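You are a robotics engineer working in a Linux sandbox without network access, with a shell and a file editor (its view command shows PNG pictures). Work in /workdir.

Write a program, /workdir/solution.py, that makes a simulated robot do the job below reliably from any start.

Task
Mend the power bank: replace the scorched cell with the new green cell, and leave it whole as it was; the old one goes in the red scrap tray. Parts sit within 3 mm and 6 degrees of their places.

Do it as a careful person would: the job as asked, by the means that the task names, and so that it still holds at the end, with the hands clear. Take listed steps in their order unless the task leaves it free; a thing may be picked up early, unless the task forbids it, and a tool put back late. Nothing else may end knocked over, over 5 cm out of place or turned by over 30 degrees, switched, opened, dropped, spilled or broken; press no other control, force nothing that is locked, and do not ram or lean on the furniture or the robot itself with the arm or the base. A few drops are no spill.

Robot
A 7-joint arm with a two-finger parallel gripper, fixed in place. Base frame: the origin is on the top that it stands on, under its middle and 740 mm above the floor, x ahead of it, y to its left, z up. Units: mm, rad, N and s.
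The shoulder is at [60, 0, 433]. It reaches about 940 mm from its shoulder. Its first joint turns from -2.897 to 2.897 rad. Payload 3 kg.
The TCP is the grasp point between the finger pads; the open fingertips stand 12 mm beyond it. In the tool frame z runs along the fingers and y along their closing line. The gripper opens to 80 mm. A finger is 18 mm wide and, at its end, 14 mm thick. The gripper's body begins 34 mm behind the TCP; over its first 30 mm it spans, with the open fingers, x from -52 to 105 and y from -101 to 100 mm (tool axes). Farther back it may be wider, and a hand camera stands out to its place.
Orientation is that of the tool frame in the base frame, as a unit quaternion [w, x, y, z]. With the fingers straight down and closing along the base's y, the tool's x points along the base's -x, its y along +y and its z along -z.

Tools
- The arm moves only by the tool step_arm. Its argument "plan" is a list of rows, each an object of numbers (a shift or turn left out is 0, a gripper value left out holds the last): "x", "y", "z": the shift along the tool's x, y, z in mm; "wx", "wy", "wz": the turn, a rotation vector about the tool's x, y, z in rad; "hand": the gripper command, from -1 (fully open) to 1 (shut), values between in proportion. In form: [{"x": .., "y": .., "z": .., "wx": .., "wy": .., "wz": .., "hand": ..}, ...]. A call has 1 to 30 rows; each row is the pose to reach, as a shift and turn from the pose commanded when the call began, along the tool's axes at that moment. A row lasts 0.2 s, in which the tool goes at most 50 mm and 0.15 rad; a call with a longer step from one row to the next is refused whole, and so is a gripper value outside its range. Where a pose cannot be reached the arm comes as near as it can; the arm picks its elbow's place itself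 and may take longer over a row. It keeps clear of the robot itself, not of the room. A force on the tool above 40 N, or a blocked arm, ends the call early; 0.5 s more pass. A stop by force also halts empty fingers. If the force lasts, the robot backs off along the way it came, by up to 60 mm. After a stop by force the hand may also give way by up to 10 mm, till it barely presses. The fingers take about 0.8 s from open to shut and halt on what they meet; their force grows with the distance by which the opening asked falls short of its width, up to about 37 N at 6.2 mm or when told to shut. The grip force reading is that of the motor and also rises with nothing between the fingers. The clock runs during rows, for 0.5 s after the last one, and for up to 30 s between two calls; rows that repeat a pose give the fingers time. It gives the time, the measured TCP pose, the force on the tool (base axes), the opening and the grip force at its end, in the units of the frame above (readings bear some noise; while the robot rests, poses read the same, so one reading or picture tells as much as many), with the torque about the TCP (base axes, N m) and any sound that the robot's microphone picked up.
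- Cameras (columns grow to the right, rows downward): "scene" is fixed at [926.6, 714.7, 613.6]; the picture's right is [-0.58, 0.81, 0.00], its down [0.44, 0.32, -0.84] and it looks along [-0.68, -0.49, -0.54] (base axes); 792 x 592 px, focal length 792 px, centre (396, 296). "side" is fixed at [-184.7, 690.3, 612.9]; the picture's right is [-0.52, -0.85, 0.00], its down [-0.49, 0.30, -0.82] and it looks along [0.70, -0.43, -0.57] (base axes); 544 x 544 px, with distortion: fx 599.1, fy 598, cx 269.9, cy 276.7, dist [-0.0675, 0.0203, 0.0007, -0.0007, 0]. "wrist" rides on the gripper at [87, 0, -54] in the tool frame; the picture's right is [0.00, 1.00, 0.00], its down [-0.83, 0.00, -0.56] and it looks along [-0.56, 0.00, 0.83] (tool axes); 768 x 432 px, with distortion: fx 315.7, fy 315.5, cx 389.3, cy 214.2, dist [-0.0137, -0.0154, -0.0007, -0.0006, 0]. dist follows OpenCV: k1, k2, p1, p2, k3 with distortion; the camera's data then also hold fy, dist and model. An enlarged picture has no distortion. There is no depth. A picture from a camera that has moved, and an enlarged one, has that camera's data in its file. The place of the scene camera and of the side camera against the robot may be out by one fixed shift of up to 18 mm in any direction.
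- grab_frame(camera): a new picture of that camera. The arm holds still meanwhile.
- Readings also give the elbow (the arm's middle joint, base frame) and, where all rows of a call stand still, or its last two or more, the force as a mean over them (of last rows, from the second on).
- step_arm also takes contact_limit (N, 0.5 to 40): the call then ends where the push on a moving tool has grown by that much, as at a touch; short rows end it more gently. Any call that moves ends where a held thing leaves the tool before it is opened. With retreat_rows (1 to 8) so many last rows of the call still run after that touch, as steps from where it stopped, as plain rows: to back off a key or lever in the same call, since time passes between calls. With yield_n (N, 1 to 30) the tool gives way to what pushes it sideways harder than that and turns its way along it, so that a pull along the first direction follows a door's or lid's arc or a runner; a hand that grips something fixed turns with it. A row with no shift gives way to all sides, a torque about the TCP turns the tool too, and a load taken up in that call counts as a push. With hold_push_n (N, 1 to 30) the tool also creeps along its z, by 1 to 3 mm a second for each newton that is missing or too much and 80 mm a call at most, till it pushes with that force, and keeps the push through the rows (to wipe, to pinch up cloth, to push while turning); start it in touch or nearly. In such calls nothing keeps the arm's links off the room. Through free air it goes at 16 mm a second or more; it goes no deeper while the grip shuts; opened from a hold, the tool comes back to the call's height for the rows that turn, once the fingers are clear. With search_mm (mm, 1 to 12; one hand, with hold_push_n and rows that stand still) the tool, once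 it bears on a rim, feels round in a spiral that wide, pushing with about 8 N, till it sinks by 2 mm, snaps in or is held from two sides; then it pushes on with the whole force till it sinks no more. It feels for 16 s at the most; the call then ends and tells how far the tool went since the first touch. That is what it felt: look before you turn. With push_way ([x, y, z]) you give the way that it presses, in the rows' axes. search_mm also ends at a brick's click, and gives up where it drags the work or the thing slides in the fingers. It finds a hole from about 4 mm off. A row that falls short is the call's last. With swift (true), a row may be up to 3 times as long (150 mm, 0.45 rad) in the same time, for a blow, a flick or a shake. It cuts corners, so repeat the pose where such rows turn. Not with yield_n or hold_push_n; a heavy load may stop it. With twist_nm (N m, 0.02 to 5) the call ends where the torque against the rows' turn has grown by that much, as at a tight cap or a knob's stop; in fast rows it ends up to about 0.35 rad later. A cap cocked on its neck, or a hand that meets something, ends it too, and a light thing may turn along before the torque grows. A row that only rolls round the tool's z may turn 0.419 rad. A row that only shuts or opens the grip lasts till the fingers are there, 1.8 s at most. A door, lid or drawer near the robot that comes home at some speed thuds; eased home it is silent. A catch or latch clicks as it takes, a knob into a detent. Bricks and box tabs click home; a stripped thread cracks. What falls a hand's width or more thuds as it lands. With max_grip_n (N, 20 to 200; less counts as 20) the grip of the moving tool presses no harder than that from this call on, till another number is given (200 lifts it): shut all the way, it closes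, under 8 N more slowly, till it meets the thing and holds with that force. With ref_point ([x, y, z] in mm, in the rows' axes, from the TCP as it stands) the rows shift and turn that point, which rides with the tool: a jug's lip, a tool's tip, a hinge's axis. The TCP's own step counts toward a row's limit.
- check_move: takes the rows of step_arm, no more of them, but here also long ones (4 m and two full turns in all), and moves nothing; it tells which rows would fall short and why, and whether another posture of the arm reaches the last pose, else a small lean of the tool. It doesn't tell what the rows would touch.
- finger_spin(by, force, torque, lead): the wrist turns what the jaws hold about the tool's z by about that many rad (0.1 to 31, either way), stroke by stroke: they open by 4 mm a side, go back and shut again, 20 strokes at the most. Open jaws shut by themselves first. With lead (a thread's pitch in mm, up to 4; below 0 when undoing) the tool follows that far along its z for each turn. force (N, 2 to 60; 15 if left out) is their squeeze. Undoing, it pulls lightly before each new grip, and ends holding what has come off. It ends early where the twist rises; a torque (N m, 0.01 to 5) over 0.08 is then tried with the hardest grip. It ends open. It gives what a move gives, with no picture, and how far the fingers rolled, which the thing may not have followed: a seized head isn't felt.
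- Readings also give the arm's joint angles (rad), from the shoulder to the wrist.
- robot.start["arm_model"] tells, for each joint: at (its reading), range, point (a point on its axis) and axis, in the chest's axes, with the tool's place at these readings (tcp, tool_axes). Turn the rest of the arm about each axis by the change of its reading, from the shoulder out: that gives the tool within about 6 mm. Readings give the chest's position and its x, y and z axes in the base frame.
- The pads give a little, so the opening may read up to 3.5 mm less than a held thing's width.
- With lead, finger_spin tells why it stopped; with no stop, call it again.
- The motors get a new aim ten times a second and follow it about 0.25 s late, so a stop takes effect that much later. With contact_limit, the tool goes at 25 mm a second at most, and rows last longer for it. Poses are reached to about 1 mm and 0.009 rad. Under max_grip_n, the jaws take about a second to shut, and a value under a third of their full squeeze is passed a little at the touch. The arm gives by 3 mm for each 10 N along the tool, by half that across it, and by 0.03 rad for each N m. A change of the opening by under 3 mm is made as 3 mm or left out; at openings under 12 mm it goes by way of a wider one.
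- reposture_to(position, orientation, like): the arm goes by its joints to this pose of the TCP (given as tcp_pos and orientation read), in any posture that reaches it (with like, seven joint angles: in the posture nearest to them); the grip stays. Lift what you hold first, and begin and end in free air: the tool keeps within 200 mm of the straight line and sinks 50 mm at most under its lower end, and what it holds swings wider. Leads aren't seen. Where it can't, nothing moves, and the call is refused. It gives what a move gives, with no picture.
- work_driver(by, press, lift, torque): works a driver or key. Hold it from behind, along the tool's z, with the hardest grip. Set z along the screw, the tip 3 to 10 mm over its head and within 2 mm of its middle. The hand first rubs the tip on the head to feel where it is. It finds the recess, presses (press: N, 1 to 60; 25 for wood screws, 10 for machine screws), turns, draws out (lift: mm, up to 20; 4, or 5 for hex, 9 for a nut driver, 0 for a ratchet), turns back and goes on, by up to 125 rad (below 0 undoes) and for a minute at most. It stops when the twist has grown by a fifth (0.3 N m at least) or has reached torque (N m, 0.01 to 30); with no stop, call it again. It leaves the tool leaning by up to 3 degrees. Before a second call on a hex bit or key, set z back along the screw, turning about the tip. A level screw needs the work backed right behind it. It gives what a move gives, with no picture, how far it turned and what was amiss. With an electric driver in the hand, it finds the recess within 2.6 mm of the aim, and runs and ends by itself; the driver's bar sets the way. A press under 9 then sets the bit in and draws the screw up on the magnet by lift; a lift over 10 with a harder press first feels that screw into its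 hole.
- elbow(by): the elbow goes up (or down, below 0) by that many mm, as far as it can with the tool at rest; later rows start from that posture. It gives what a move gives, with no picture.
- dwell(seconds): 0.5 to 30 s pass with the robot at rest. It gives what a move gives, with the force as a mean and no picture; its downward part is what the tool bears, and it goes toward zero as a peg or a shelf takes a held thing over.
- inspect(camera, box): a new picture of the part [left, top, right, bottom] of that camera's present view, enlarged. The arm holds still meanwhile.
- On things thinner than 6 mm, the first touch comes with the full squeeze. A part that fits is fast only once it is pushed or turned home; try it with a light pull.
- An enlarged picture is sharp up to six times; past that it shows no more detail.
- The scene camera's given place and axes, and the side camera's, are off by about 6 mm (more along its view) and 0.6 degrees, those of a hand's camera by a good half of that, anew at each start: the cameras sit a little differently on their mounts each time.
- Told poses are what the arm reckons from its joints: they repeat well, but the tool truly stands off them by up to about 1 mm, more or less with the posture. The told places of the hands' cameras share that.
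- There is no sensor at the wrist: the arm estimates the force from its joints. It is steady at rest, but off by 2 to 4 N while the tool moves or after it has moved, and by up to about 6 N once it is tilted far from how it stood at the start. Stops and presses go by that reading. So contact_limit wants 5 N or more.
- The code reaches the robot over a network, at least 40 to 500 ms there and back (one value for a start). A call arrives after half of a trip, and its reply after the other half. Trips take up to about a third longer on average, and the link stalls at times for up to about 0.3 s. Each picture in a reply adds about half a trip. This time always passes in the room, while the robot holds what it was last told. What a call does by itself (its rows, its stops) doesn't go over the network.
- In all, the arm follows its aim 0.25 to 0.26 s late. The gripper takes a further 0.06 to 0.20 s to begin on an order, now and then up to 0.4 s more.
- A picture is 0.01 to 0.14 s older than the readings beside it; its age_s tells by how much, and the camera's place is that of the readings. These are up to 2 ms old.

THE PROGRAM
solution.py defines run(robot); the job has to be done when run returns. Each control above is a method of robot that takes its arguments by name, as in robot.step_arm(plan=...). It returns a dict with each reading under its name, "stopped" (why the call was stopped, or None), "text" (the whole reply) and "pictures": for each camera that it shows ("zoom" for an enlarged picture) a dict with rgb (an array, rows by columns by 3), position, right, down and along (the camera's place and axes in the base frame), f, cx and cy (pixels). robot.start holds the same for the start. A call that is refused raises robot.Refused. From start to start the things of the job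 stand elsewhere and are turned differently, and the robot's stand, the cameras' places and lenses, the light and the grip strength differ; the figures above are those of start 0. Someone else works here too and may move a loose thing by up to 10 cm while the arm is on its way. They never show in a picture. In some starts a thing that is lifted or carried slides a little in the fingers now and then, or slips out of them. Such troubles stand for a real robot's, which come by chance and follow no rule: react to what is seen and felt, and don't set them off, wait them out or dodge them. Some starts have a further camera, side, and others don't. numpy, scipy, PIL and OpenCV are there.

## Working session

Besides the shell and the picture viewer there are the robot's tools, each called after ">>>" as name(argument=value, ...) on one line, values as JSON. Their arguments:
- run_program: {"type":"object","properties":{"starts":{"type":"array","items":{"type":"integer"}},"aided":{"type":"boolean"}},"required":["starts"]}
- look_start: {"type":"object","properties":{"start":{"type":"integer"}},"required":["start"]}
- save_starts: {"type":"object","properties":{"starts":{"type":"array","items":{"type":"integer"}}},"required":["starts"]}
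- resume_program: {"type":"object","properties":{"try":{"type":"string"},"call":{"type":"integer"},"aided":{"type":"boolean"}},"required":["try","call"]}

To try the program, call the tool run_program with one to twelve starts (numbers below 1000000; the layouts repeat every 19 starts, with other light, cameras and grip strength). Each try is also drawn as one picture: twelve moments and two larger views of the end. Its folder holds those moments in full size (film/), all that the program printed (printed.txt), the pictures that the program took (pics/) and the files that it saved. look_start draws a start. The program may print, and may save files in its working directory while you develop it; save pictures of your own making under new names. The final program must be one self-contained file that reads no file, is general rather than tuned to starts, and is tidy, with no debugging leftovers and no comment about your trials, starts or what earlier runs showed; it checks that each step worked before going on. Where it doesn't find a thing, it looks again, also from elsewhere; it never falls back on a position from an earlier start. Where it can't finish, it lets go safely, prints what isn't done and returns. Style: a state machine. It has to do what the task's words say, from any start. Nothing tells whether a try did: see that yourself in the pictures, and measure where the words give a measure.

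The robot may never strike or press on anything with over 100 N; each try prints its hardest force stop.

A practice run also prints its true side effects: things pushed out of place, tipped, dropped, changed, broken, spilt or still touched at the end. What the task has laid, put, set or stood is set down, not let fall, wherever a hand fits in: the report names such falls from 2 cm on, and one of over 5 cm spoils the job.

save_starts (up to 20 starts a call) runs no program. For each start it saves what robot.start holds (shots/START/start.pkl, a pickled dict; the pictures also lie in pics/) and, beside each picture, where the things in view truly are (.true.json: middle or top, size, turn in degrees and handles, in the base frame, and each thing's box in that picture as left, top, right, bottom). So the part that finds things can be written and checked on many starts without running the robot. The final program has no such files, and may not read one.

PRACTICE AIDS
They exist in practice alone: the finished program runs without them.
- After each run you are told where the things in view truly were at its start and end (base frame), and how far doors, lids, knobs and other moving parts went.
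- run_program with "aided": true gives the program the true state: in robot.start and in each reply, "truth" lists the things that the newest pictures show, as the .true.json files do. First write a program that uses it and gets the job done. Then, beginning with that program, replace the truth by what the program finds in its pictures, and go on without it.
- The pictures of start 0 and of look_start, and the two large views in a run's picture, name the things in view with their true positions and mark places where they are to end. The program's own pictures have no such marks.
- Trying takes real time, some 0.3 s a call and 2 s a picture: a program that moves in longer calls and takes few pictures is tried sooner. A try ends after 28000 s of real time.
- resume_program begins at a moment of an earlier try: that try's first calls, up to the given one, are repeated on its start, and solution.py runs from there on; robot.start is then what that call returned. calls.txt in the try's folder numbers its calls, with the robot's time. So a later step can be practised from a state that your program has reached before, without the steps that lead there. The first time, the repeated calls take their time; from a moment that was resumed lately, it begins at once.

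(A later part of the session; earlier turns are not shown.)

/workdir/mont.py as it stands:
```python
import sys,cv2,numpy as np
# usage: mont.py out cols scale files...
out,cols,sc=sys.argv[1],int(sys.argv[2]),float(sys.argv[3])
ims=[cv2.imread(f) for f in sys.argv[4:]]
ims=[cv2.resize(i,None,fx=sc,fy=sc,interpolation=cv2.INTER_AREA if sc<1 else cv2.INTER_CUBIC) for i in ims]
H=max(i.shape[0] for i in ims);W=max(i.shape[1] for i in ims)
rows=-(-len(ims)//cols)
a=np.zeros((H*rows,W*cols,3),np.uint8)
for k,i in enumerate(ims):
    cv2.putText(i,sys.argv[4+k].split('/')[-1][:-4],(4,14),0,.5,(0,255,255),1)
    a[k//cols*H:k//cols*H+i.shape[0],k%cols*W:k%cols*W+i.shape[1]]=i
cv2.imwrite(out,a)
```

View /workdir/tmp/b.png

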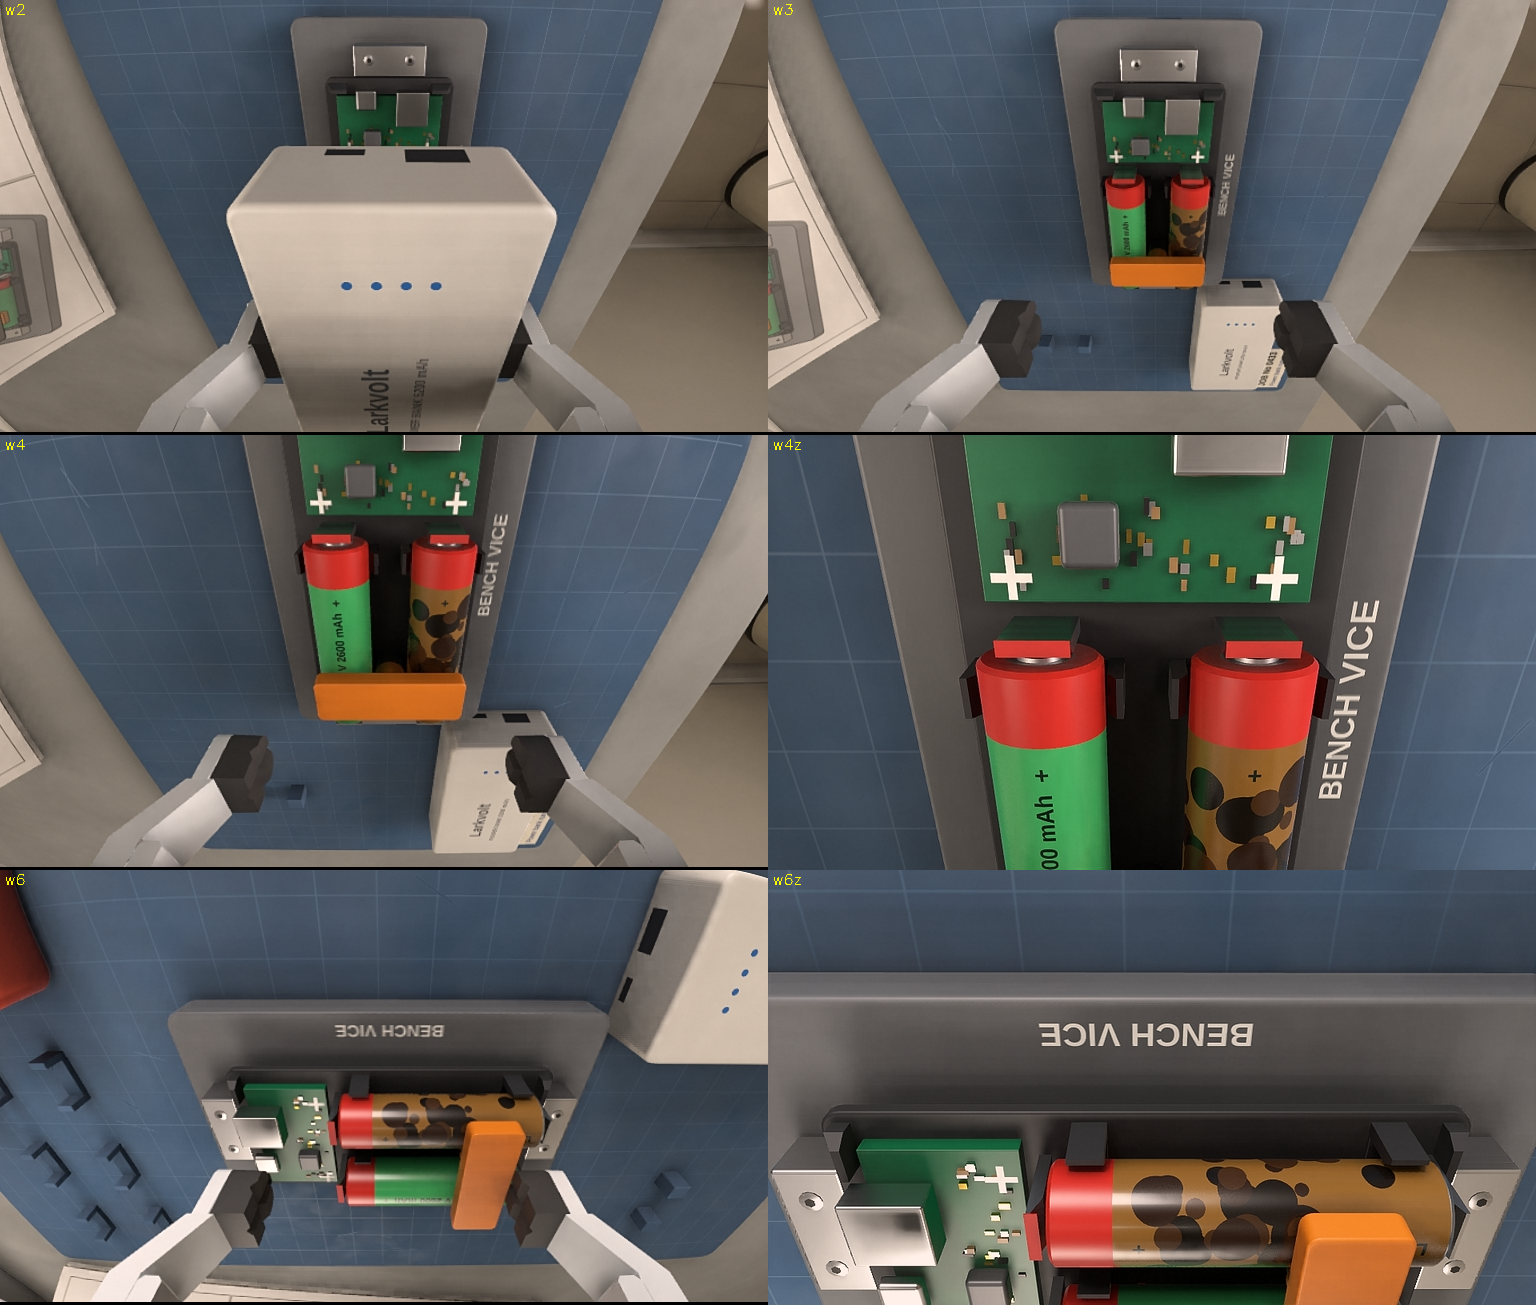

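```bash
cd /workdir && cat > lib.py <<'E'
import numpy as np, cv2, pickle
from scipy.spatial.transform import Rotation as Rot

def qmat(q):
    return Rot.from_quat([q[1],q[2],q[3],q[0]]).as_matrix()
def down(yaw):
    """tool frame with fingers down; yaw = direction (deg) in which the camera looks (tool -x)"""
    c,s=np.cos(np.radians(yaw)),np.sin(np.radians(yaw))
    return np.array([[-c,-s,0],[-s,c,0],[0,0,-1.]])
def tr(r,names=None):
    for t in r.get('truth') or []:
        if t['name'] not in ('blue job board','power bank leaflet','red scrap tray','clamped power bank','scrap tray'): print('   T',t['name'],t['centre'],t['yaw'],t['tilt'],t['foot_top_z'])
def proj(p,X):
    d=np.array(X,float)-p['position']
    x,y=d@p['right']/(d@p['along']),d@p['down']/(d@p['along'])
    if 'dist' in p:
        k1,k2,p1,p2,k3=p['dist']; r2=x*x+y*y; k=1+k1*r2+k2*r2*r2
        x,y=x*k+2*p1*x*y+p2*(r2+2*x*x), y*k+p1*(r2+2*y*y)+2*p2*x*y
    return np.array([p['cx']+p['f']*x,p['cy']+p.get('fy',p['f'])*y])
class A:
    def __init__(s,robot):
        s.r=robot; s.last=robot.start; s.n=0
        s.cp=s.p; s.cR=s.R
    @property
    def p(s): return np.array(s.last['tcp_pos'],float)
    @property
    def R(s): return qmat(s.last['orientation'])
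    def show(s,tag=''):
        l=s.last
        extra=[x[:90] for x in l['text'].split('\n') if not x.startswith(('time_s','tcp_pos','orientation','contact_force','torque','grip_w','grasp_f','joint a','elbow','chest','joints allow','mean f'))]
        print(tag,l['time_s'],'p',l['tcp_pos'],'q',l['orientation'],'F',l['contact_force'],'T',l['torque'],'w',l['grip_width'],'g',l['grasp_force'],extra or '')
    def go(s,p,R=None,hand=None,step=40,hold=1,tag='',**kw):
        p0,R0=s.cp,s.cR
        if R is None: R=R0
        d=R0.T@(np.array(p,float)-p0); w=Rot.from_matrix(R0.T@R).as_rotvec()
        n=max(1,int(np.ceil(max(np.linalg.norm(d)/step,np.linalg.norm(w)/0.14))))
        if n+hold>30:
            f=.5
            s.go(p0+f*(np.array(p)-p0),R0@Rot.from_rotvec(w*f).as_matrix(),hand,step,0,tag,**kw)
            return s.go(p,R,hand,step,hold,tag,**kw)
        rows=[]
        for i in list(range(1,n+1))+[n]*hold:
            f=i/n
            r=dict(zip(('x','y','z','wx','wy','wz'),map(float,np.r_[d*f,w*f])))
            if hand is not None: r['hand']=hand
            rows.append(r)
        s.last=s.r.step_arm(plan=rows,**kw); s.show('go %s %s'%(np.round(p,1).tolist(),tag))
        if s.last['stopped'] or 'hold_push_n' in kw:
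            s.cp=s.p; s.cR=R
        else: s.cp=np.array(p,float); s.cR=R
        return s.last
    def fine(s,p,R=None,n=3,tol=.25):
        if R is None: R=s.cR
        s.go(p,R)
        for i in range(n):
            e=np.array(p)-s.p
            if np.abs(e).max()<tol: break
            s.go(s.cp+e*.7,R,hold=0,tag='fine')
    def grip(s,w,**kw):
        s.last=s.r.step_arm(plan=[{'hand':1-2*w/80}],**kw); s.show('grip %g'%w)
    def pic(s,cam='wrist',name=None,box=None):
        r=s.r.inspect(camera=cam,box=[float(b) for b in box]) if box is not None else s.r.grab_frame(camera=cam)
        p=r['pictures']['zoom' if box is not None else cam]
        if name:
            cv2.imwrite(name+'.png',p['rgb'][:,:,::-1]); pickle.dump(r,open(name+'.pkl','wb'))
        return r
    def zoomat(s,cam,X,half,name):
        if not hasattr(s,'cams'): s.cams={}
        if cam not in s.cams or cam=='wrist': s.cams[cam]=s.pic(cam)['pictures'][cam]
        c=s.cams[cam]; u=proj(c,X); h,w=c['rgb'].shape[:2]; hw=half*w/h
        u=np.clip(u,[hw,half],[w-hw,h-half])
        return s.pic(cam,name,[round(u[0]-hw),round(u[1]-half),round(u[0]+hw),round(u[1]+half)])
E
cat > ex3.py <<'E'
def run(robot):
    a=A(robot)
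    sc=a.pic('scene')['pictures']['scene']
    a.go([560,400,200],down(45))
    a.grip(30)
    a.go([720,560,430],down(36))
    a.zoomat('scene',a.p+[0,0,10],70,'f1')
    a.go([720,560,430],down(126))
    a.zoomat('scene',a.p+[0,0,10],70,'f2')
    a.go([720,560,430],down(80))
    a.zoomat('scene',a.p+[0,0,10],70,'f3')
    a.pic('wrist','f4',[280,280,500,404])
    a.go([500,300,200],down(0))
    for p in ([506,280,100],[507,281,100],[507,281,90],[505,280,80]):
        a.fine(p,n=5,tol=.15)
E
cat lib.py ex3.py > solution.py
```

```text
(no output)
```

>>> resume_program(try="003_start0", call=24, aided=true)

```text
start 0: the program ran to its end; ended at 73 s after 36 calls; force stops 1, the hardest at 40 N; side effects: none; picture: runs/004_start0/film.png
truly, at the start (base frame, mm): green cell middle [235.0, 282.0, 15.0], turned 173.0 degrees; power bank lid middle [475.0, 280.0, 49.0], turned -180.0 degrees; red scrap tray top [290.0, 365.0, 10.0], turned -180.0 degrees; scrap tray middle [290.0, 365.0, 19.0], turned -180.0 degrees; clamped power bank middle [475.0, 280.0, 29.0], turned -180.0 degrees
truly, at the end (base frame, mm): green cell middle [494.0, 268.0, 45.0], turned -178.0 degrees; green cell middle [235.0, 282.0, 15.0], turned 173.0 degrees; cell strap middle [508.0, 285.0, 54.0], turned 177.0 degrees; power bank lid middle [620.0, 341.0, 20.0], turned 180.0 degrees; scorched cell middle [493.0, 299.0, 45.0], turned -178.0 degrees; red scrap tray top [290.0, 365.0, 10.0], turned -180.0 degrees; clamped power bank middle [477.0, 284.0, 29.0], turned -178.0 degrees; blue job board middle [475.0, 265.0, 9.0], turned -180.0 degrees; scrap tray middle [290.0, 365.0, 19.0], turned -180.0 degrees; power bank leaflet middle [397.0, -27.0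, 133.0], turned 171.0 degrees
.024, 1.0, -0.001] F [0.6, -0.2, -1.8] T [-0.06, -0.1, -0.03] w 30.4 g 0.0 ['stops so far: 1, the hardest at 40 N']
go [508.7, 279.0, 100.8] fine 61.1 p [506.8, 281.4, 100.0] q [-0.004, -0.024, 1.0, -0.001] F [0.6, -0.1, -1.8] T [-0.07, -0.1, -0.04] w 30.4 g 0.1 ['stops so far: 1, the hardest at 40 N']
go [507, 281, 90]  62.2 p [504.5, 282.2, 88.6] q [-0.004, -0.024, 1.0, -0.001] F [0.3, -1.9, 0.0] T [0.1, 0.03, 0.03] w 30.4 g 0.1 ['stops so far: 1, the hardest at 40 N']
go [508.8, 280.2, 91.0] fine 63.1 p [506.6, 282.1, 90.3] q [-0.004, -0.024, 1.0, -0.001] F [-1.1, -0.7, -0.6] T [-0.03, -0.13, -0.01] w 30.4 g 0.1 ['stops so far: 1, the hardest at 40 N']
go [509.0, 279.4, 90.8] fine 64.1 p [507.3, 281.1, 90.0] q [-0.004, -0.024, 1.0, -0.001] F [0.7, -0.8, 0.1] T [-0.06, 0.1, 0.02] w 30.4 g 0.0 ['stops so far: 1, the hardest at 40 N']
go [508.8, 279.3, 90.8] fine 65.0 p [507.3, 281.1, 90.0] q [-0.004, -0.024, 1.0, -0.001] F [0.4, -0.7, 0.2] T [-0.05, 0.05, 0.02] w 30.4 g 0.1 ['stops so far: 1, the hardest at 40 N']
go [508.6, 279.2, 90.8] fine 65.9 p [506.4, 280.5, 90.2] q [-0.004, -0.024, 1.0, -0.001] F [0.2, -0.5, -0.9] T [-0.02, 0.04, -0.01] w 30.4 g 0.1 ['stops so far: 1, the hardest at 40 N']
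go [509.0, 279.6, 90.6] fine 67.0 p [507.1, 281.4, 89.9] q [-0.004, -0.024, 1.0, -0.001] F [0.5, -1.0, -0.5] T [0.06, 0.02, -0.03] w 30.4 g 0.1 ['stops so far: 1, the hardest at 40 N']
go [505, 280, 80]  68.1 p [502.7, 281.5, 79.7] q [-0.004, -0.025, 1.0, -0.001] F [0.0, -1.3, -0.1] T [0.05, 0.03, -0.04] w 30.4 g 0.1 ['stops so far: 1, the hardest at 40 N']
go [506.6, 279.0, 80.2] fine 69.0 p [504.8, 280.2, 79.5] q [-0.004, -0.024, 1.0, -0.001] F [0.1, -0.4, -0.8] T [-0.09, 0.0, 0.01] w 30.4 g 0.1 ['stops so far: 1, the hardest at 40 N']
go [506.8, 278.8, 80.6] fine 69.9 p [504.8, 280.4, 79.6] q [-0.004, -0.024, 1.0, -0.001] F [0.2, -0.2, -0.7] T [-0.1, 0.01, 0.01] w 30.4 g 0.0 ['stops so far: 1, the hardest at 40 N']
go [506.9, 278.5, 80.8] fine 70.8 p [504.8, 280.3, 79.6] q [-0.004, -0.024, 1.0, -0.001] F [0.2, -0.2, -0.6] T [-0.12, 0.0, 0.0] w 30.4 g 0.1 ['stops so far: 1, the hardest at 40 N']
go [507.0, 278.3, 81.1] fine 71.8 p [504.8, 280.5, 80.5] q [-0.004, -0.024, 1.0, -0.001] F [0.5, -0.9, -0.1] T [-0.02, 0.02, -0.12] w 30.4 g 0.0 ['stops so far: 1, the hardest at 40 N']
go [507.2, 278.0, 80.8] fine 72.7 p [505.4, 279.7, 80.6] q [-0.004, -0.024, 1.0, -0.001] F [0.4, -0.6, -0.2] T [-0.02, 0.05, -0.15] w 30.4 g 0.1 ['stops so far: 1, the hardest at 40 N']
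```

```bash
cd /workdir/runs/004_start0 && head -14 printed.txt | cut -c1-300; python3 /workdir/mont.py /workdir/tmp/b.png 2 .8 f1.png f2.png f3.png f4.png
```

```text
go [560, 400, 200]  34.3 p [561.4, 399.1, 199.6] q [-0.003, -0.384, 0.923, 0.001] F [0.6, -0.5, -0.3] T [0.03, -0.04, -0.09] w 79.4 g 0.0 
grip 30 35.6 p [561.3, 399.0, 199.6] q [-0.003, -0.384, 0.924, 0.002] F [0.5, -0.3, -0.3] T [0.0, -0.03, -0.07] w 30.4 g 0.2 
go [720, 560, 430]  38.1 p [671.1, 507.8, 356.5] q [-0.003, -0.332, 0.943, 0.003] F [0.8, -0.7, 1.7] T [0.08, -0.01, -0.01] w 30.4 g 0.1 ['out of reach, approached as far as the arm can: row 7 (row 7: the arm is stretched; short ']
go [720, 560, 430]  42.2 p [670.8, 507.7, 356.0] q [0.001, 0.902, -0.432, -0.001] F [1.4, 0.5, 0.5] T [-0.13, 0.05, -0.09] w 30.4 g 0.0 
go [720, 560, 430]  44.6 p [671.1, 507.8, 356.4] q [0.0, -0.661, 0.751, 0.001] F [0.5, -0.4, -0.3] T [-0.05, -0.08, -0.04] w 30.4 g 0.0 
go [500, 300, 200]  48.9 p [462.5, 237.7, 127.0] q [-0.002, -0.025, 1.0, 0.003] F [0.0, 1.2, 1.2] T [-0.15, 0.01, -0.01] w 30.4 g 0.2 
go [506, 280, 100]  50.4 p [467.2, 224.6, 58.3] q [-0.004, -0.023, 1.0, 0.002] F [0.1, -1.4, 0.2] T [-0.01, -0.01, 0.01] w 30.4 g 0.0 ['stops so far: 1, the hardest at 40 N', 'stopped in row 4: the force on the tool passed its limit at 40 N (the readings are from af']
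go [494.4, 263.4, 87.5] fine 51.5 p [492.6, 264.2, 86.2] q [-0.006, -0.024, 1.0, -0.002] F [0.4, -0.2, -0.1] T [-0.15, -0.02, -0.01] w 30.4 g 0.0 ['heard: pop', 'stops so far: 1, the hardest at 40 N']
go [503.7, 274.4, 97.1] fine 52.5 p [501.8, 276.1, 95.9] q [-0.004, -0.025, 1.0, -0.002] F [0.1, -0.8, 0.1] T [-0.02, -0.1, -0.02] w 30.4 g 0.0 ['stops so far: 1, the hardest at 40 N']
go [506.7, 277.2, 100.0] fine 53.4 p [504.7, 278.3, 99.5] q [-0.004, -0.025, 1.0, -0.001] F [-0.4, -0.3, 0.5] T [-0.13, -0.1, -0.02] w 30.4 g 0.0 ['stops so far: 1, the hardest at 40 N']
go [507.6, 278.4, 100.4] fine 54.3 p [505.9, 279.8, 99.4] q [-0.004, -0.025, 1.0, -0.001] F [0.3, -1.2, 0.3] T [0.02, -0.08, 0.01] w 30.4 g 0.0 ['stops so far: 1, the hardest at 40 N']
go [507.7, 278.5, 100.8] fine 55.2 p [505.3, 280.3, 100.0] q [-0.004, -0.024, 1.0, -0.001] F [0.2, -0.1, -0.5] T [-0.06, -0.13, -0.07] w 30.4 g 0.1 ['stops so far: 1, the hardest at 40 N']
go [507, 281, 100]  56.4 p [504.6, 282.7, 99.3] q [-0.004, -0.024, 1.0, -0.001] F [0.1, -0.7, 0.3] T [0.01, -0.22, -0.05] w 30.4 g 0.1 ['stops so far: 1, the hardest at 40 N']
go [508.7, 279.8, 100.5] fine 57.4 p [506.9, 281.6, 99.1] q [-0.004, -0.025, 1.0, -0.001] F [-0.5, -1.0, -0.9] T [0.02, -0.15, -0.09] w 30.4 g 0.0 ['stops so far: 1, the hardest at 40 N']
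```

View /workdir/tmp/b.png

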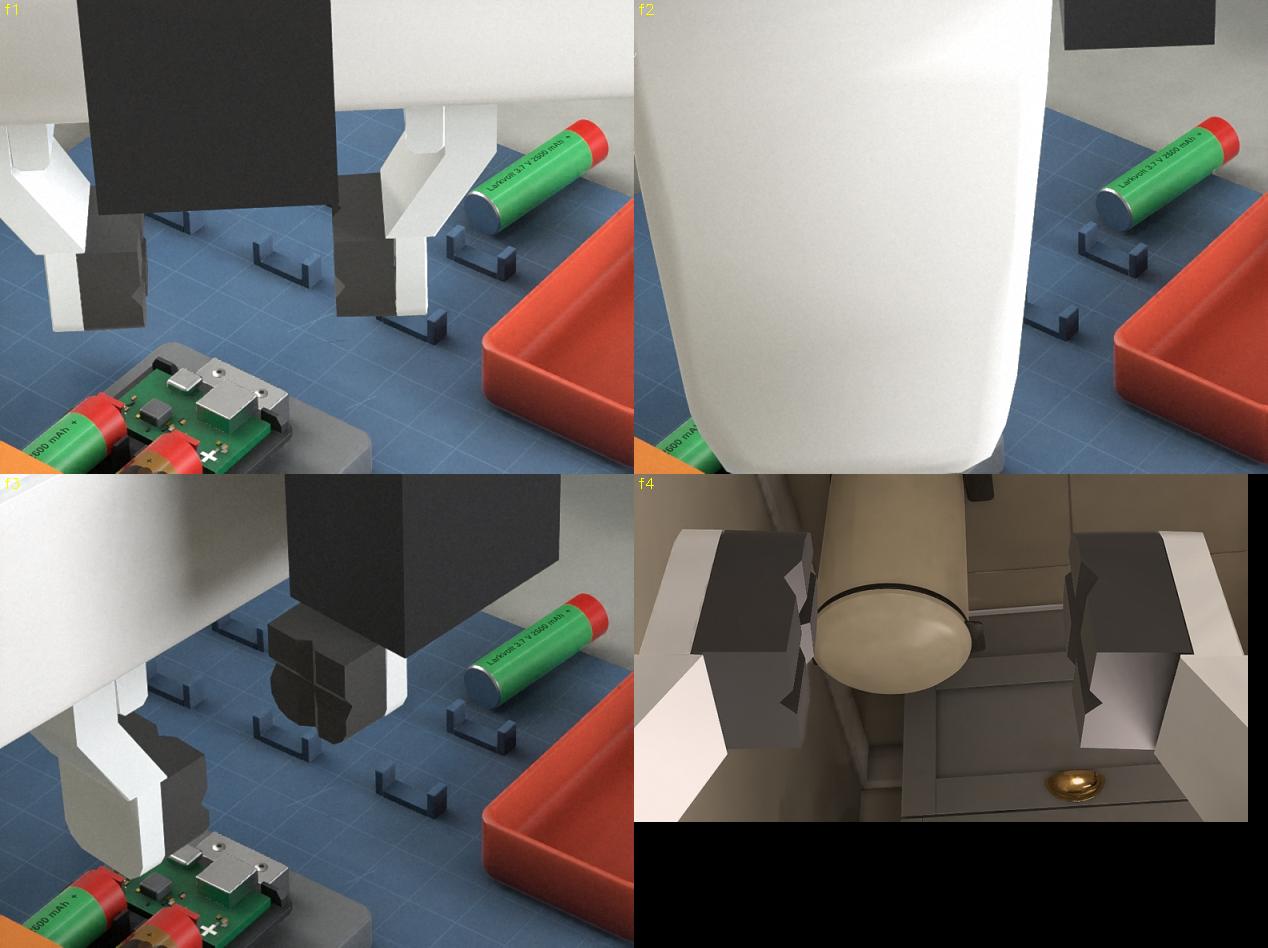

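```bash
cd /workdir && python3 - <<'E'
s=open('lib.py').read()
s=s.replace("""        if s.last['stopped'] or 'hold_push_n' in kw:
            s.cp=s.p; s.cR=R
""","""        if 'out of reach' in s.last['text']: raise RuntimeError(s.last['text'])
        if s.last['stopped'] or 'hold_push_n' in kw:
            s.cp=s.p; s.cR=R
""")
s+='''
    def lookat(s,X,yaw,dist,tilt=0,name=None,half=100,roll=0):
        """camera centre ray through X from given distance; tilt>0 makes the view more vertical"""
        R=down(yaw)@Rot.from_rotvec([0,tilt,0]).as_matrix()@Rot.from_rotvec([roll,0,0]).as_matrix()
        cam=np.array(X,float)-dist*(R@np.array([-.56,0,.83]))
        p=cam-R@np.array([87,0,-54.])
        s.go([p[0],p[1],max(p[2],s.cp[2])],R,hold=0); s.go(p,R)
        s.pic('wrist',name)
        s.pic('wrist',name+'z',[389-half*16//9,214-half,389+half*16//9,214+half])
'''
open('lib.py','w').write(s)
E
cat > ex4.py <<'E'
def run(robot):
    a=A(robot)
    a.go([475,280,200],down(0))
    for k,(yaw,d,t) in enumerate([(0,170,0),(-45,170,0),(-90,170,0),(-110,170,.4),(-45,170,.5),(0,170,.5),(45,170,0),(90,170,.3),(135,170,0),(180,170,0),(180,170,.5),(90,240,0),(0,240,0)]):
        a.lookat([465,280,63],yaw,d,t,'L%d'%k,half=99)
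    a.lookat([665,220,15],0,150,0,'R0',half=54)
    a.lookat([665,220,15],45,150,0,'R1',half=54)
    a.lookat([665,220,15],-60,150,0.3,'R2',half=54)
    a.go([475,280,200],down(0))
    a.go([475,280,150])
    for z in range(140,79,-10):
        e=np.array([475,280,z+10])-a.p
        a.go(a.cp+e+[0,0,-10],hold=0)
    a.go([475,280,150])
    for z in range(147,120,-3):
        e=np.array([475,280,z+3])-a.p
        a.go(a.cp+e+[0,0,-3],hold=0)
    for z in range(110,79,-10):
        a.go(a.cp+[0,0,-10],hold=0)
E
cat lib.py ex4.py > solution.py
```

```text
(no output)
```

>>> run_program(starts=[0], aided=true)

```text
start 0: the program ran to its end; ended at 91 s after 88 calls; force stops 0; side effects: none; picture: runs/005_start0/film.png
truly, at the start (base frame, mm): green cell middle [235.0, 282.0, 15.0], turned 173.0 degrees; power bank lid middle [475.0, 280.0, 49.0], turned -180.0 degrees; red scrap tray top [290.0, 365.0, 10.0], turned -180.0 degrees; scrap tray middle [290.0, 365.0, 19.0], turned -180.0 degrees; clamped power bank middle [475.0, 280.0, 29.0], turned -180.0 degrees
truly, at the end (base frame, mm): green cell middle [235.0, 282.0, 15.0], turned 173.0 degrees; power bank lid middle [475.0, 280.0, 49.0], turned -180.0 degrees; red scrap tray top [290.0, 365.0, 10.0], turned -180.0 degrees; clamped power bank middle [475.0, 280.0, 29.0], turned -180.0 degrees; blue job board middle [475.0, 265.0, 9.0], turned -180.0 degrees; scrap tray middle [290.0, 365.0, 19.0], turned -180.0 degrees; power bank leaflet middle [397.0, -27.0, 133.0], turned 171.0 degrees
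0.02] w 80.0 g 0.0 
go [475.0, 280.2, 110.1]  75.0 p [474.9, 280.6, 110.2] q [-0.001, 0.002, 1.0, 0.0] F [0.7, -0.4, -0.5] T [-0.07, -0.07, 0.02] w 80.0 g 0.1 
go [475.1, 279.6, 99.9]  75.9 p [475.3, 279.3, 100.3] q [-0.001, 0.002, 1.0, 0.0] F [0.0, -1.4, 0.0] T [0.07, -0.04, 0.01] w 80.0 g 0.1 
go [474.8, 280.3, 89.6]  76.8 p [474.3, 280.2, 89.7] q [-0.001, 0.002, 1.0, 0.0] F [0.4, -0.8, 0.2] T [-0.06, -0.05, 0.06] w 80.0 g 0.0 
go [475.5, 280.1, 79.9]  77.7 p [475.1, 280.2, 79.6] q [-0.001, 0.002, 1.0, 0.0] F [0.4, -0.7, 0.4] T [0.1, 0.07, 0.01] w 80.0 g 0.0 
go [475, 280, 150]  79.1 p [474.7, 279.3, 149.6] q [-0.001, 0.002, 1.0, 0.0] F [0.0, 0.4, 0.1] T [-0.04, -0.04, -0.12] w 80.0 g 0.0 
go [475.3, 280.7, 147.4]  80.0 p [475.4, 281.1, 147.7] q [-0.001, 0.002, 1.0, 0.0] F [0.7, -1.0, 0.2] T [0.05, 0.03, -0.04] w 80.0 g 0.0 
go [474.9, 279.6, 143.7]  81.0 p [475.3, 279.5, 143.4] q [-0.001, 0.001, 1.0, 0.0] F [0.0, -0.1, -0.2] T [-0.05, 0.06, -0.05] w 80.0 g 0.1 
go [474.6, 280.1, 141.3]  81.9 p [474.5, 280.3, 141.3] q [-0.001, 0.002, 1.0, 0.0] F [-0.1, 0.4, 1.2] T [-0.05, 0.03, -0.05] w 80.0 g 0.0 
go [475.1, 279.8, 138.0]  82.8 p [475.2, 279.6, 138.5] q [-0.001, 0.001, 1.0, 0.0] F [1.2, 0.3, 1.3] T [-0.07, 0.06, 0.0] w 80.0 g 0.0 
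go [474.9, 280.2, 134.5]  83.7 p [474.5, 280.5, 134.2] q [-0.001, 0.002, 1.0, 0.0] F [0.4, -2.0, 0.4] T [0.13, -0.05, 0.01] w 80.0 g 0.2 
go [475.4, 279.7, 132.3]  84.7 p [475.2, 279.7, 132.0] q [-0.001, 0.002, 1.0, 0.0] F [1.3, -1.0, -0.6] T [0.02, 0.08, 0.03] w 80.0 g 0.0 
go [475.2, 280.0, 129.3]  85.6 p [475.3, 279.7, 129.5] q [-0.001, 0.002, 1.0, 0.0] F [1.6, -0.4, -1.4] T [-0.02, 0.13, 0.03] w 80.0 g 0.0 
go [474.9, 280.3, 125.8]  86.6 p [474.8, 279.4, 125.8] q [-0.001, 0.002, 1.0, 0.0] F [0.7, -0.8, -1.0] T [0.03, 0.12, 0.01] w 80.0 g 0.0 
go [475.1, 280.9, 123.0]  87.5 p [474.7, 280.8, 122.6] q [-0.001, 0.001, 1.0, -0.001] F [1.2, 0.1, -0.6] T [-0.02, 0.12, 0.01] w 80.0 g 0.0 
go [475.1, 280.9, 113.0]  88.4 p [475.0, 280.8, 112.9] q [-0.001, 0.002, 1.0, 0.0] F [1.1, -0.7, 1.6] T [-0.03, 0.07, -0.05] w 80.0 g 0.1 
go [475.1, 280.9, 103.0]  89.3 p [474.6, 280.6, 102.7] q [-0.001, 0.002, 1.0, 0.0] F [0.7, -0.9, 0.6] T [-0.03, -0.07, 0.01] w 80.0 g 0.0 
go [475.1, 280.9, 93.0]  90.2 p [474.8, 280.9, 93.2] q [-0.001, 0.002, 1.0, 0.0] F [-0.5, 0.4, 1.4] T [-0.07, -0.07, -0.11] w 80.0 g 0.1 
go [475.1, 280.9, 83.0]  91.3 p [474.4, 280.6, 82.6] q [-0.001, 0.002, 1.0, 0.0] F [1.0, -0.4, -0.4] T [-0.03, 0.04, 0.0] w 80.0 g 0.0
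```

```bash
cd /workdir && cat > geo.py <<'E'
import pickle,numpy as np,cv2
from scipy.spatial.transform import Rotation as Rot
from scipy.optimize import least_squares
def load(f):
    r=pickle.load(open(f,'rb')); p=list(r['pictures'].values())[0]; p=dict(p); p['tcp']=np.array(r['tcp_pos']); p['q']=r['orientation']; p['w']=r['grip_width']; return p
def camRT(p,cal):
    R=np.c_[p['right'],p['down'],p['along']]
    u,_,vt=np.linalg.svd(R); R=u@vt
    return R@Rot.from_rotvec(cal[3:6]).as_matrix(), p['position']+R@cal[:3]
def proj(p,X,cal):
    R,t=camRT(p,cal)
    d=(np.atleast_2d(X)-t)@R
    x,y=d[:,0]/d[:,2],d[:,1]/d[:,2]
    if 'dist' in p:
        k1,k2,p1,p2,k3=p['dist']; r2=x*x+y*y; k=1+k1*r2+k2*r2*r2
        x,y=x*k+2*p1*x*y+p2*(r2+2*x*x), y*k+p1*(r2+2*y*y)+2*p2*x*y
    return np.c_[p['cx']+p['f']*x,p['cy']+p.get('fy',p['f'])*y]
def ray(p,uv,cal):
    R,t=camRT(p,cal)
    uv=np.atleast_2d(np.array(uv,float))
    K=np.array([[p['f'],0,p['cx']],[0,p.get('fy',p['f']),p['cy']],[0,0,1]])
    xy=cv2.undistortPoints(uv[:,None],K,np.array(p.get('dist',np.zeros(5)),float))[:,0]
    return t,np.c_[xy,np.ones(len(xy))]@R.T
def onplane(p,uv,z,cal):
    t,d=ray(p,uv,cal); return t+d*((z-t[2])/d[:,2])[:,None]
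def tri(obs,cal):
    A=np.zeros((3,3));b=np.zeros(3)
    for p,uv in obs:
        t,d=ray(p,uv,cal); d=d[0]/np.linalg.norm(d[0]); M=np.eye(3)-np.outer(d,d); A+=M;b+=M@t
    X=np.linalg.solve(A,b)
    return X,[float(np.linalg.norm(proj(p,X,cal)[0]-uv)) for p,uv in obs]
def ortho(p,cal,z,x0,x1,y0,y1,s):
    xs=np.arange(x0,x1,1/s);ys=np.arange(y1,y0,-1/s)
    X,Y=np.meshgrid(xs,ys); uv=proj(p,np.c_[X.ravel(),Y.ravel(),np.full(X.size,z)],cal).astype(np.float32)
    return cv2.remap(p['rgb'],uv[:,0].reshape(X.shape),uv[:,1].reshape(X.shape),cv2.INTER_LINEAR)
E
cat > cal1.py <<'E'
from geo import *
def dots(p):
    im=p['rgb'].astype(float)
    b=(im[...,2]-im[...,0])/(im.sum(2)+30)
    m=(b>0.08).astype(np.uint8)
    n,l,st,c=cv2.connectedComponentsWithStats(m)
    out=[]
    for i in range(1,n):
        if 4<st[i,4]<900:
            X=onplane(p,c[i],63,np.zeros(6))[0]
            if abs(X[0]-438)<14 and abs(X[1]-280)<20:
                x,y,w,h=st[i,:4]; sub=im[y-3:y+h+3,x-3:x+w+3,0]
                bg=np.median(np.r_[sub[0],sub[-1],sub[:,0],sub[:,-1]]); W=np.clip(bg-sub-8,0,None)
                yy,xx=np.mgrid[y-3:y+h+3,x-3:x+w+3]
                out.append((X[1],(W*xx).sum()/W.sum(),(W*yy).sum()/W.sum()))
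    return np.array(sorted(out))[:,1:] if len(out)==4 else None
for suf,off in (('z',0),('',0),('z',.5),('',.5)):
    P=[load(f'runs/005_start0/L{k}{suf}.pkl') for k in range(13)]
    D=[(p,dots(p)) for p in P]; D=[(p,d+off) for p,d in D if d is not None]
    def res(v):
        X=np.array([[v[6],v[7]+v[9]*(i-1.5),v[8]] for i in range(4)]); X[:,0]+=v[10]*(np.arange(4)-1.5)
        return np.concatenate([((proj(p,X,v[:6])-d)/p['f']*np.linalg.norm(X[0]-p['position'])).ravel() for p,d in D])
    s=least_squares(res,np.r_[np.zeros(6),440,280,63,6,0],x_scale=[1,1,1,.01,.01,.01,1,1,1,1,1])
    print(suf,off,len(D),np.round(s.x,4),'rms',np.sqrt(np.mean(s.fun**2)))
    print(np.round(np.sqrt(np.diag(np.linalg.inv(s.jac.T@s.jac)))*.2,4))
    print(np.round(s.fun.reshape(-1,4,2).mean(1),2).tolist())
p=P[0]; print(p['f'],p['cx'],p['cy']); p=load('runs/005_start0/L0z.pkl'); print(p['f'],p['cx'],p['cy'],p['rgb'].shape)
for p in P:
    R=Rot.from_quat(np.roll(p['q'],-1)).as_matrix(); print(np.round(R.T@(p['position']-p['tcp']),2),np.round(R.T@p['along'],4),np.round(R.T@p['right'],4))
E
python3 cal1.py
```

```text
Traceback (most recent call last):
  File "/workdir/cal1.py", line 18, in <module>
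    P=[load(f'runs/005_start0/L{k}{suf}.pkl') for k in range(13)]
       ~~~~^^^^^^^^^^^^^^^^^^^^^^^^^^^^^^^^^^
  File "/workdir/geo.py", line 5, in load
    r=pickle.load(open(f,'rb')); p=list(r['pictures'].values())[0]; p=dict(p); p['tcp']=np.array(r['tcp_pos']); p['q']=r['orientation']; p['w']=r['grip_width']; return p
                                                                                                 ~^^^^^^^^^^^
KeyError: 'tcp_pos'
```

```bash
cd /workdir && python3 -c "
import pickle
r=pickle.load(open('runs/005_start0/L0.pkl','rb')); print({k:v for k,v in r.items() if k not in ('pictures','truth')})
r=pickle.load(open('runs/005_start0/L0z.pkl','rb')); print({k:v for k,v in r.items() if k not in ('pictures','truth')})
"; sed -i "s/; p\['tcp'\]=np.array(r\['tcp_pos'\]); p\['q'\]=r\['orientation'\]; p\['w'\]=r\['grip_width'\]/; p.update(r.get('ext',{}))/" geo.py; sed -i '$d' cal1.py; sed -i '$d' cal1.py; python3 cal1.py
sed -i "s/        if name:/        r['ext']=dict(tcp=s.p,q=s.last['orientation'],w=s.last['grip_width'])\n        if name:/" lib.py
```

```text
{'stopped': None, 'text': 'taken', 'taken': ''}
{'stopped': None, 'text': '2.16 times; it has an f, cx and cy of its own', '2.16 times; it has an f, cx and cy of its own': ''}
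z 0 13 [-1.162800e+00  2.348400e+00 -4.531000e+00  8.000000e-04  7.600000e-03
 -5.500000e-03  4.371244e+02  2.805913e+02  6.237830e+01  6.088000e+00
 -3.200000e-03] rms 0.08877957936898125
[2.7450e-01 3.0140e-01 2.3626e+00 1.5000e-03 1.4000e-03 8.0000e-03
 3.6980e-01 2.1940e-01 1.4240e-01 8.2200e-02 5.4700e-02]
[[0.2, -0.14], [-0.03, 0.07], [0.18, 0.0], [-0.01, 0.03], [-0.17, -0.02], [-0.07, 0.02], [-0.05, 0.09], [0.06, -0.03], [0.03, 0.07], [-0.03, -0.12], [-0.13, 0.0], [0.06, -0.04], [-0.05, 0.07]]
 0 7 [-2.353000e-01  2.929600e+00 -3.552670e+01  1.000000e-04  2.900000e-03
 -2.100000e-02  4.321301e+02  2.800829e+02  6.232650e+01  7.181300e+00
 -1.099000e-01] rms 0.07292281617598366
[2.6456e+00 3.0915e+00 3.9472e+01 1.4400e-02 1.3600e-02 3.3400e-02
 6.3676e+00 1.1279e+00 5.0280e-01 1.3864e+00 2.4690e-01]
[[0.04, -0.14], [0.04, 0.05], [-0.04, 0.04], [-0.03, 0.03], [-0.05, 0.11], [0.11, -0.04], [-0.07, -0.04]]
z 0.5 13 [-1.162200e+00  2.352400e+00 -4.532800e+00  1.500000e-03  6.800000e-03
 -5.400000e-03  4.371235e+02  2.805944e+02  6.238040e+01  6.088100e+00
 -2.600000e-03] rms 0.08888021771565101
[2.7460e-01 3.0150e-01 2.3625e+00 1.5000e-03 1.4000e-03 8.0000e-03
 3.6980e-01 2.1940e-01 1.4240e-01 8.2200e-02 5.4700e-02]
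[[0.2, -0.14], [-0.03, 0.07], [0.18, -0.0], [-0.01, 0.03], [-0.16, -0.02], [-0.07, 0.02], [-0.05, 0.09], [0.06, -0.04], [0.03, 0.08], [-0.03, -0.12], [-0.13, 0.0], [0.06, -0.04], [-0.06, 0.07]]
 0.5 7 [-4.076000e-01  2.901400e+00 -3.350330e+01  1.600000e-03  2.200000e-03
 -2.310000e-02  4.324551e+02  2.800156e+02  6.233490e+01  7.110700e+00
 -1.241000e-01] rms 0.07346206789821265
[2.60940e+00 3.05860e+00 3.86929e+01 1.43000e-02 1.36000e-02 3.34000e-02
 6.24300e+00 1.11120e+00 4.97300e-01 1.35930e+00 2.43300e-01]
[[0.04, -0.14], [0.04, 0.05], [-0.04, 0.04], [-0.03, 0.03], [-0.05, 0.11], [0.11, -0.05], [-0.07, -0.04]]
315.7 389.3 214.2
682.9 384.1 217.7 (435, 768, 3)
```

```bash
cd /workdir && sed -i 's/return np.concatenate(\[((proj/return np.concatenate([[(v[9]-6)*20,v[10]*20,0,0,0,0,0,0]]+[((proj/' cal1.py && python3 cal1.py | head -3; python3 mont.py tmp/b.png 2 .8 runs/005_start0/R0z.png runs/005_start0/R1z.png runs/005_start0/R2z.png runs/005_start0/L3z.png
```

```text
z 0 13 [-1.007900e+00  2.180300e+00 -2.193200e+00  1.000000e-04  6.800000e-03
 -5.800000e-03  4.374891e+02  2.805878e+02  6.235890e+01  6.001400e+00
 -4.000000e-04] rms 0.08803427011702691
```

View /workdir/tmp/b.png

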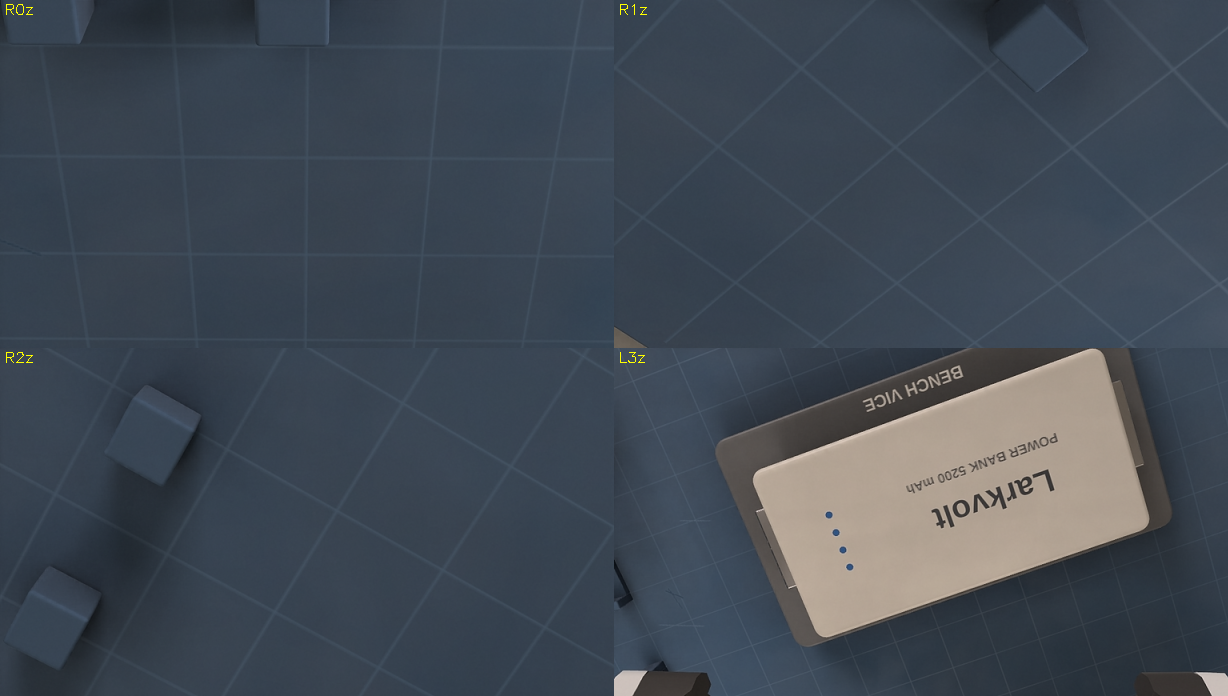

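```bash
cd /workdir && cat >> geo.py <<'E'
CAL0=np.array([-1.008,2.18,-2.19,.0001,.0068,-.0058])
def grid(im,x0,x1,y0,y1,s,step=10):
    im=im.copy()
    for x in np.arange(np.ceil(x0/step)*step,x1,step):
        u=int(round((x-x0)*s)); im[::4,u]=(255,255,0); cv2.putText(im,'%g'%x,(u+2,12),0,.4,(255,255,0),1)
    for y in np.arange(np.ceil(y0/step)*step,y1,step):
        v=min(int(round((y1-y)*s)),im.shape[0]-1); im[v,::4]=(255,255,0); cv2.putText(im,'%g'%y,(2,v-2),0,.4,(255,255,0),1)
    return im
E
python3 - <<'E'
from geo import *
P=[load(f'runs/005_start0/R{k}z.pkl') for k in range(3)]
print(tri([(P[1],np.array([1037-614,91])/.8),(P[2],np.array([164,486-348])/.8),(P[0],np.array([256,44])/.8)],CAL0))
print(tri([(P[1],np.array([1087-614,49])/.8),(P[0],np.array([329,44])/.8)],CAL0))
for uv in [(164,138),(105,105),(194,82),(134,50),(60,321),(6,291),(92,265),(38,237)]:
    print(onplane(P[2],np.array(uv)/.8,18,CAL0))
E
```

```text
(array([642.85175643, 215.50389025,  25.81649253]), [23.19659288656477, 24.22588819675305, 29.294575150659362])
(array([637.16587751, 220.80863332,  25.08576065]), [36.58331485932814, 37.713380283758646])
[[645.57053559 213.27897414  18.        ]]
[[635.92778905 213.36210066  18.        ]]
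[[645.40340968 222.7644567   18.        ]]
[[635.85953924 222.55371799  18.        ]]
[[645.36469426 179.53385663  18.        ]]
[[636.0537102  179.91410636  18.        ]]
[[645.45294596 190.27151561  18.        ]]
[[636.43709736 190.25494043  18.        ]]
```

```bash
cd /workdir && cat > ex5.py <<'E'
def run(robot):
    a=A(robot)
    R=down(0)
    a.go([506,280.6,100],R)
    a.grip(60)
    a.pic('wrist','s0')
    a.fine([506,280.6,65],R)
    a.pic('wrist','s1',[229,240,549,420])
    a.grip(0)
    a.pic('wrist','s2',[229,240,549,420])
    for z in (66,67,68,69,71,75):
        a.go([506,280.6,z],R)
    a.go([506,280.6,110],R)
    tr(a.pic('wrist','s3',[229,240,549,420]))
    a.zoomat('side',a.p,46,'s4')
    a.zoomat('scene',a.p,50,'s5')
    a.go([640.5,201,110],R)
    a.go([640.5,201,38],R)
    a.go([640.5,201,24],R,contact_limit=5)
    a.grip(60)
    a.go([640.5,201,110],R)
    tr(a.pic('wrist','s6'))
    a.grip(80)
    a.go([500,280,130],R)
    for k,(yaw,d,t) in enumerate([(0,130,.55),(0,140,0),(-45,140,0),(-90,140,0),(-90,130,.55),(45,140,0),(90,140,0),(90,130,.55),(135,140,0),(180,140,0),(180,130,.55)]):
        a.lookat([490,280,45],yaw,d,t,'G%d'%k,half=90)
    a.go([500,280,130],down(90))
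    a.go([491,280,100],R)
E
cat lib.py ex5.py > solution.py
```

```text
(no output)
```

>>> resume_program(try="003_start0", call=24, aided=true)

```text
start 0: the program ran to its end; ended at 111 s after 76 calls; force stops 0; side effects: none; picture: runs/006_start0/film.png
truly, at the start (base frame, mm): green cell middle [235.0, 282.0, 15.0], turned 173.0 degrees; power bank lid middle [475.0, 280.0, 49.0], turned -180.0 degrees; red scrap tray top [290.0, 365.0, 10.0], turned -180.0 degrees; scrap tray middle [290.0, 365.0, 19.0], turned -180.0 degrees; clamped power bank middle [475.0, 280.0, 29.0], turned -180.0 degrees
truly, at the end (base frame, mm): green cell middle [491.0, 264.0, 45.0], turned 180.0 degrees; green cell middle [235.0, 282.0, 15.0], turned 173.0 degrees; cell strap middle [640.0, 201.0, 16.0], turned 180.0 degrees; power bank lid middle [620.0, 341.0, 20.0], turned 180.0 degrees; scorched cell middle [491.0, 295.0, 45.0], turned 180.0 degrees; red scrap tray top [290.0, 365.0, 10.0], turned -180.0 degrees; clamped power bank middle [475.0, 280.0, 29.0], turned 180.0 degrees; blue job board middle [475.0, 265.0, 9.0], turned -180.0 degrees; scrap tray middle [290.0, 365.0, 19.0], turned -180.0 degrees; power bank leaflet middle [397.0, -27.0, 133.0], turned 171.0 degrees
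3, 108.2] q [-0.004, 0.708, 0.706, -0.003] F [0.7, -0.8, -0.4] T [0.04, 0.03, -0.01] w 80.0 g 0.0 
go [490.0, 271.4, 107.2]  75.3 p [490.6, 271.3, 108.3] q [-0.004, 0.708, 0.706, -0.003] F [0.7, -0.7, -0.2] T [0.02, 0.04, 0.01] w 80.0 g 0.1 
go [490.0, 239.7, 107.2]  77.6 p [490.4, 239.4, 107.8] q [-0.193, 0.68, 0.681, 0.191] F [1.1, 0.3, -1.0] T [0.03, 0.22, 0.02] w 80.0 g 0.1 
go [490.0, 239.7, 83.5]  78.7 p [490.3, 239.9, 83.5] q [-0.194, 0.681, 0.68, 0.19] F [0.3, -0.5, -0.5] T [-0.04, 0.03, 0.0] w 80.0 g 0.0 
go [496.1, 286.1, 107.2]  83.8 p [497.0, 286.3, 107.5] q [-0.003, -0.383, 0.924, 0.004] F [0.5, -2.1, -1.7] T [0.11, 0.01, -0.11] w 80.0 g 0.1 
go [496.1, 286.1, 107.2]  85.0 p [496.9, 286.2, 107.3] q [-0.003, -0.382, 0.924, 0.005] F [0.4, -1.8, -2.0] T [0.11, -0.02, -0.12] w 80.0 g 0.1 
go [490.0, 288.6, 107.2]  87.7 p [490.8, 289.1, 107.8] q [0.004, 0.708, -0.706, -0.001] F [0.6, -1.8, -0.4] T [0.13, 0.0, -0.15] w 80.0 g 0.0 
go [490.0, 288.6, 107.2]  88.8 p [490.8, 289.0, 107.8] q [-0.004, -0.707, 0.707, 0.001] F [0.4, -1.8, -0.4] T [0.13, -0.02, -0.14] w 80.0 g 0.1 
go [490.0, 320.3, 107.2]  91.1 p [490.9, 320.2, 108.1] q [-0.193, -0.681, 0.681, -0.187] F [0.1, -1.6, 0.8] T [0.25, -0.07, -0.05] w 80.0 g 0.0 
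go [490.0, 320.3, 83.5]  92.2 p [490.8, 320.3, 84.2] q [-0.193, -0.68, 0.681, -0.189] F [0.1, -3.2, -0.4] T [0.24, 0.0, -0.01] w 80.0 g 0.1 
go [483.9, 286.1, 107.2]  95.1 p [484.6, 286.1, 107.9] q [0.0, 0.924, -0.384, -0.001] F [0.8, -0.1, -0.2] T [0.01, 0.06, -0.07] w 80.0 g 0.1 
go [483.9, 286.1, 107.2]  96.3 p [484.6, 286.1, 107.9] q [0.0, 0.923, -0.386, -0.001] F [0.3, 0.6, 0.4] T [-0.08, -0.03, -0.08] w 80.0 g 0.1 
go [481.4, 280.0, 107.2]  99.0 p [481.8, 279.8, 108.2] q [0.001, 1.0, 0.001, -0.001] F [0.5, -1.6, 0.2] T [0.12, 0.04, -0.02] w 80.0 g 0.1 
go [481.4, 280.0, 107.2]  100.1 p [481.7, 279.9, 108.1] q [0.0, 1.0, -0.002, -0.002] F [0.7, -1.5, 0.0] T [0.12, 0.06, 0.0] w 80.0 g 0.1 
go [449.7, 280.0, 107.2]  102.7 p [450.6, 279.8, 108.6] q [-0.001, 0.964, 0.0, 0.266] F [0.1, 0.3, -0.8] T [0.12, -0.15, -0.17] w 80.0 g 0.1 
go [449.7, 280.0, 83.5]  103.8 p [450.1, 280.4, 84.4] q [0.001, 0.964, 0.0, 0.267] F [-1.2, 0.9, -1.2] T [0.07, -0.34, -0.09] w 80.0 g 0.1 
go [500, 280, 130]  107.8 p [500.5, 280.1, 130.8] q [-0.003, -0.706, 0.708, 0.004] F [0.0, -0.9, 0.5] T [0.04, 0.01, -0.07] w 80.0 g 0.0 
go [491, 280, 100]  111.1 p [491.8, 280.1, 100.8] q [-0.003, 0.001, 1.0, 0.003] F [2.0, -1.5, 0.9] T [0.02, 0.24, -0.01] w 80.0 g 0.0
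```

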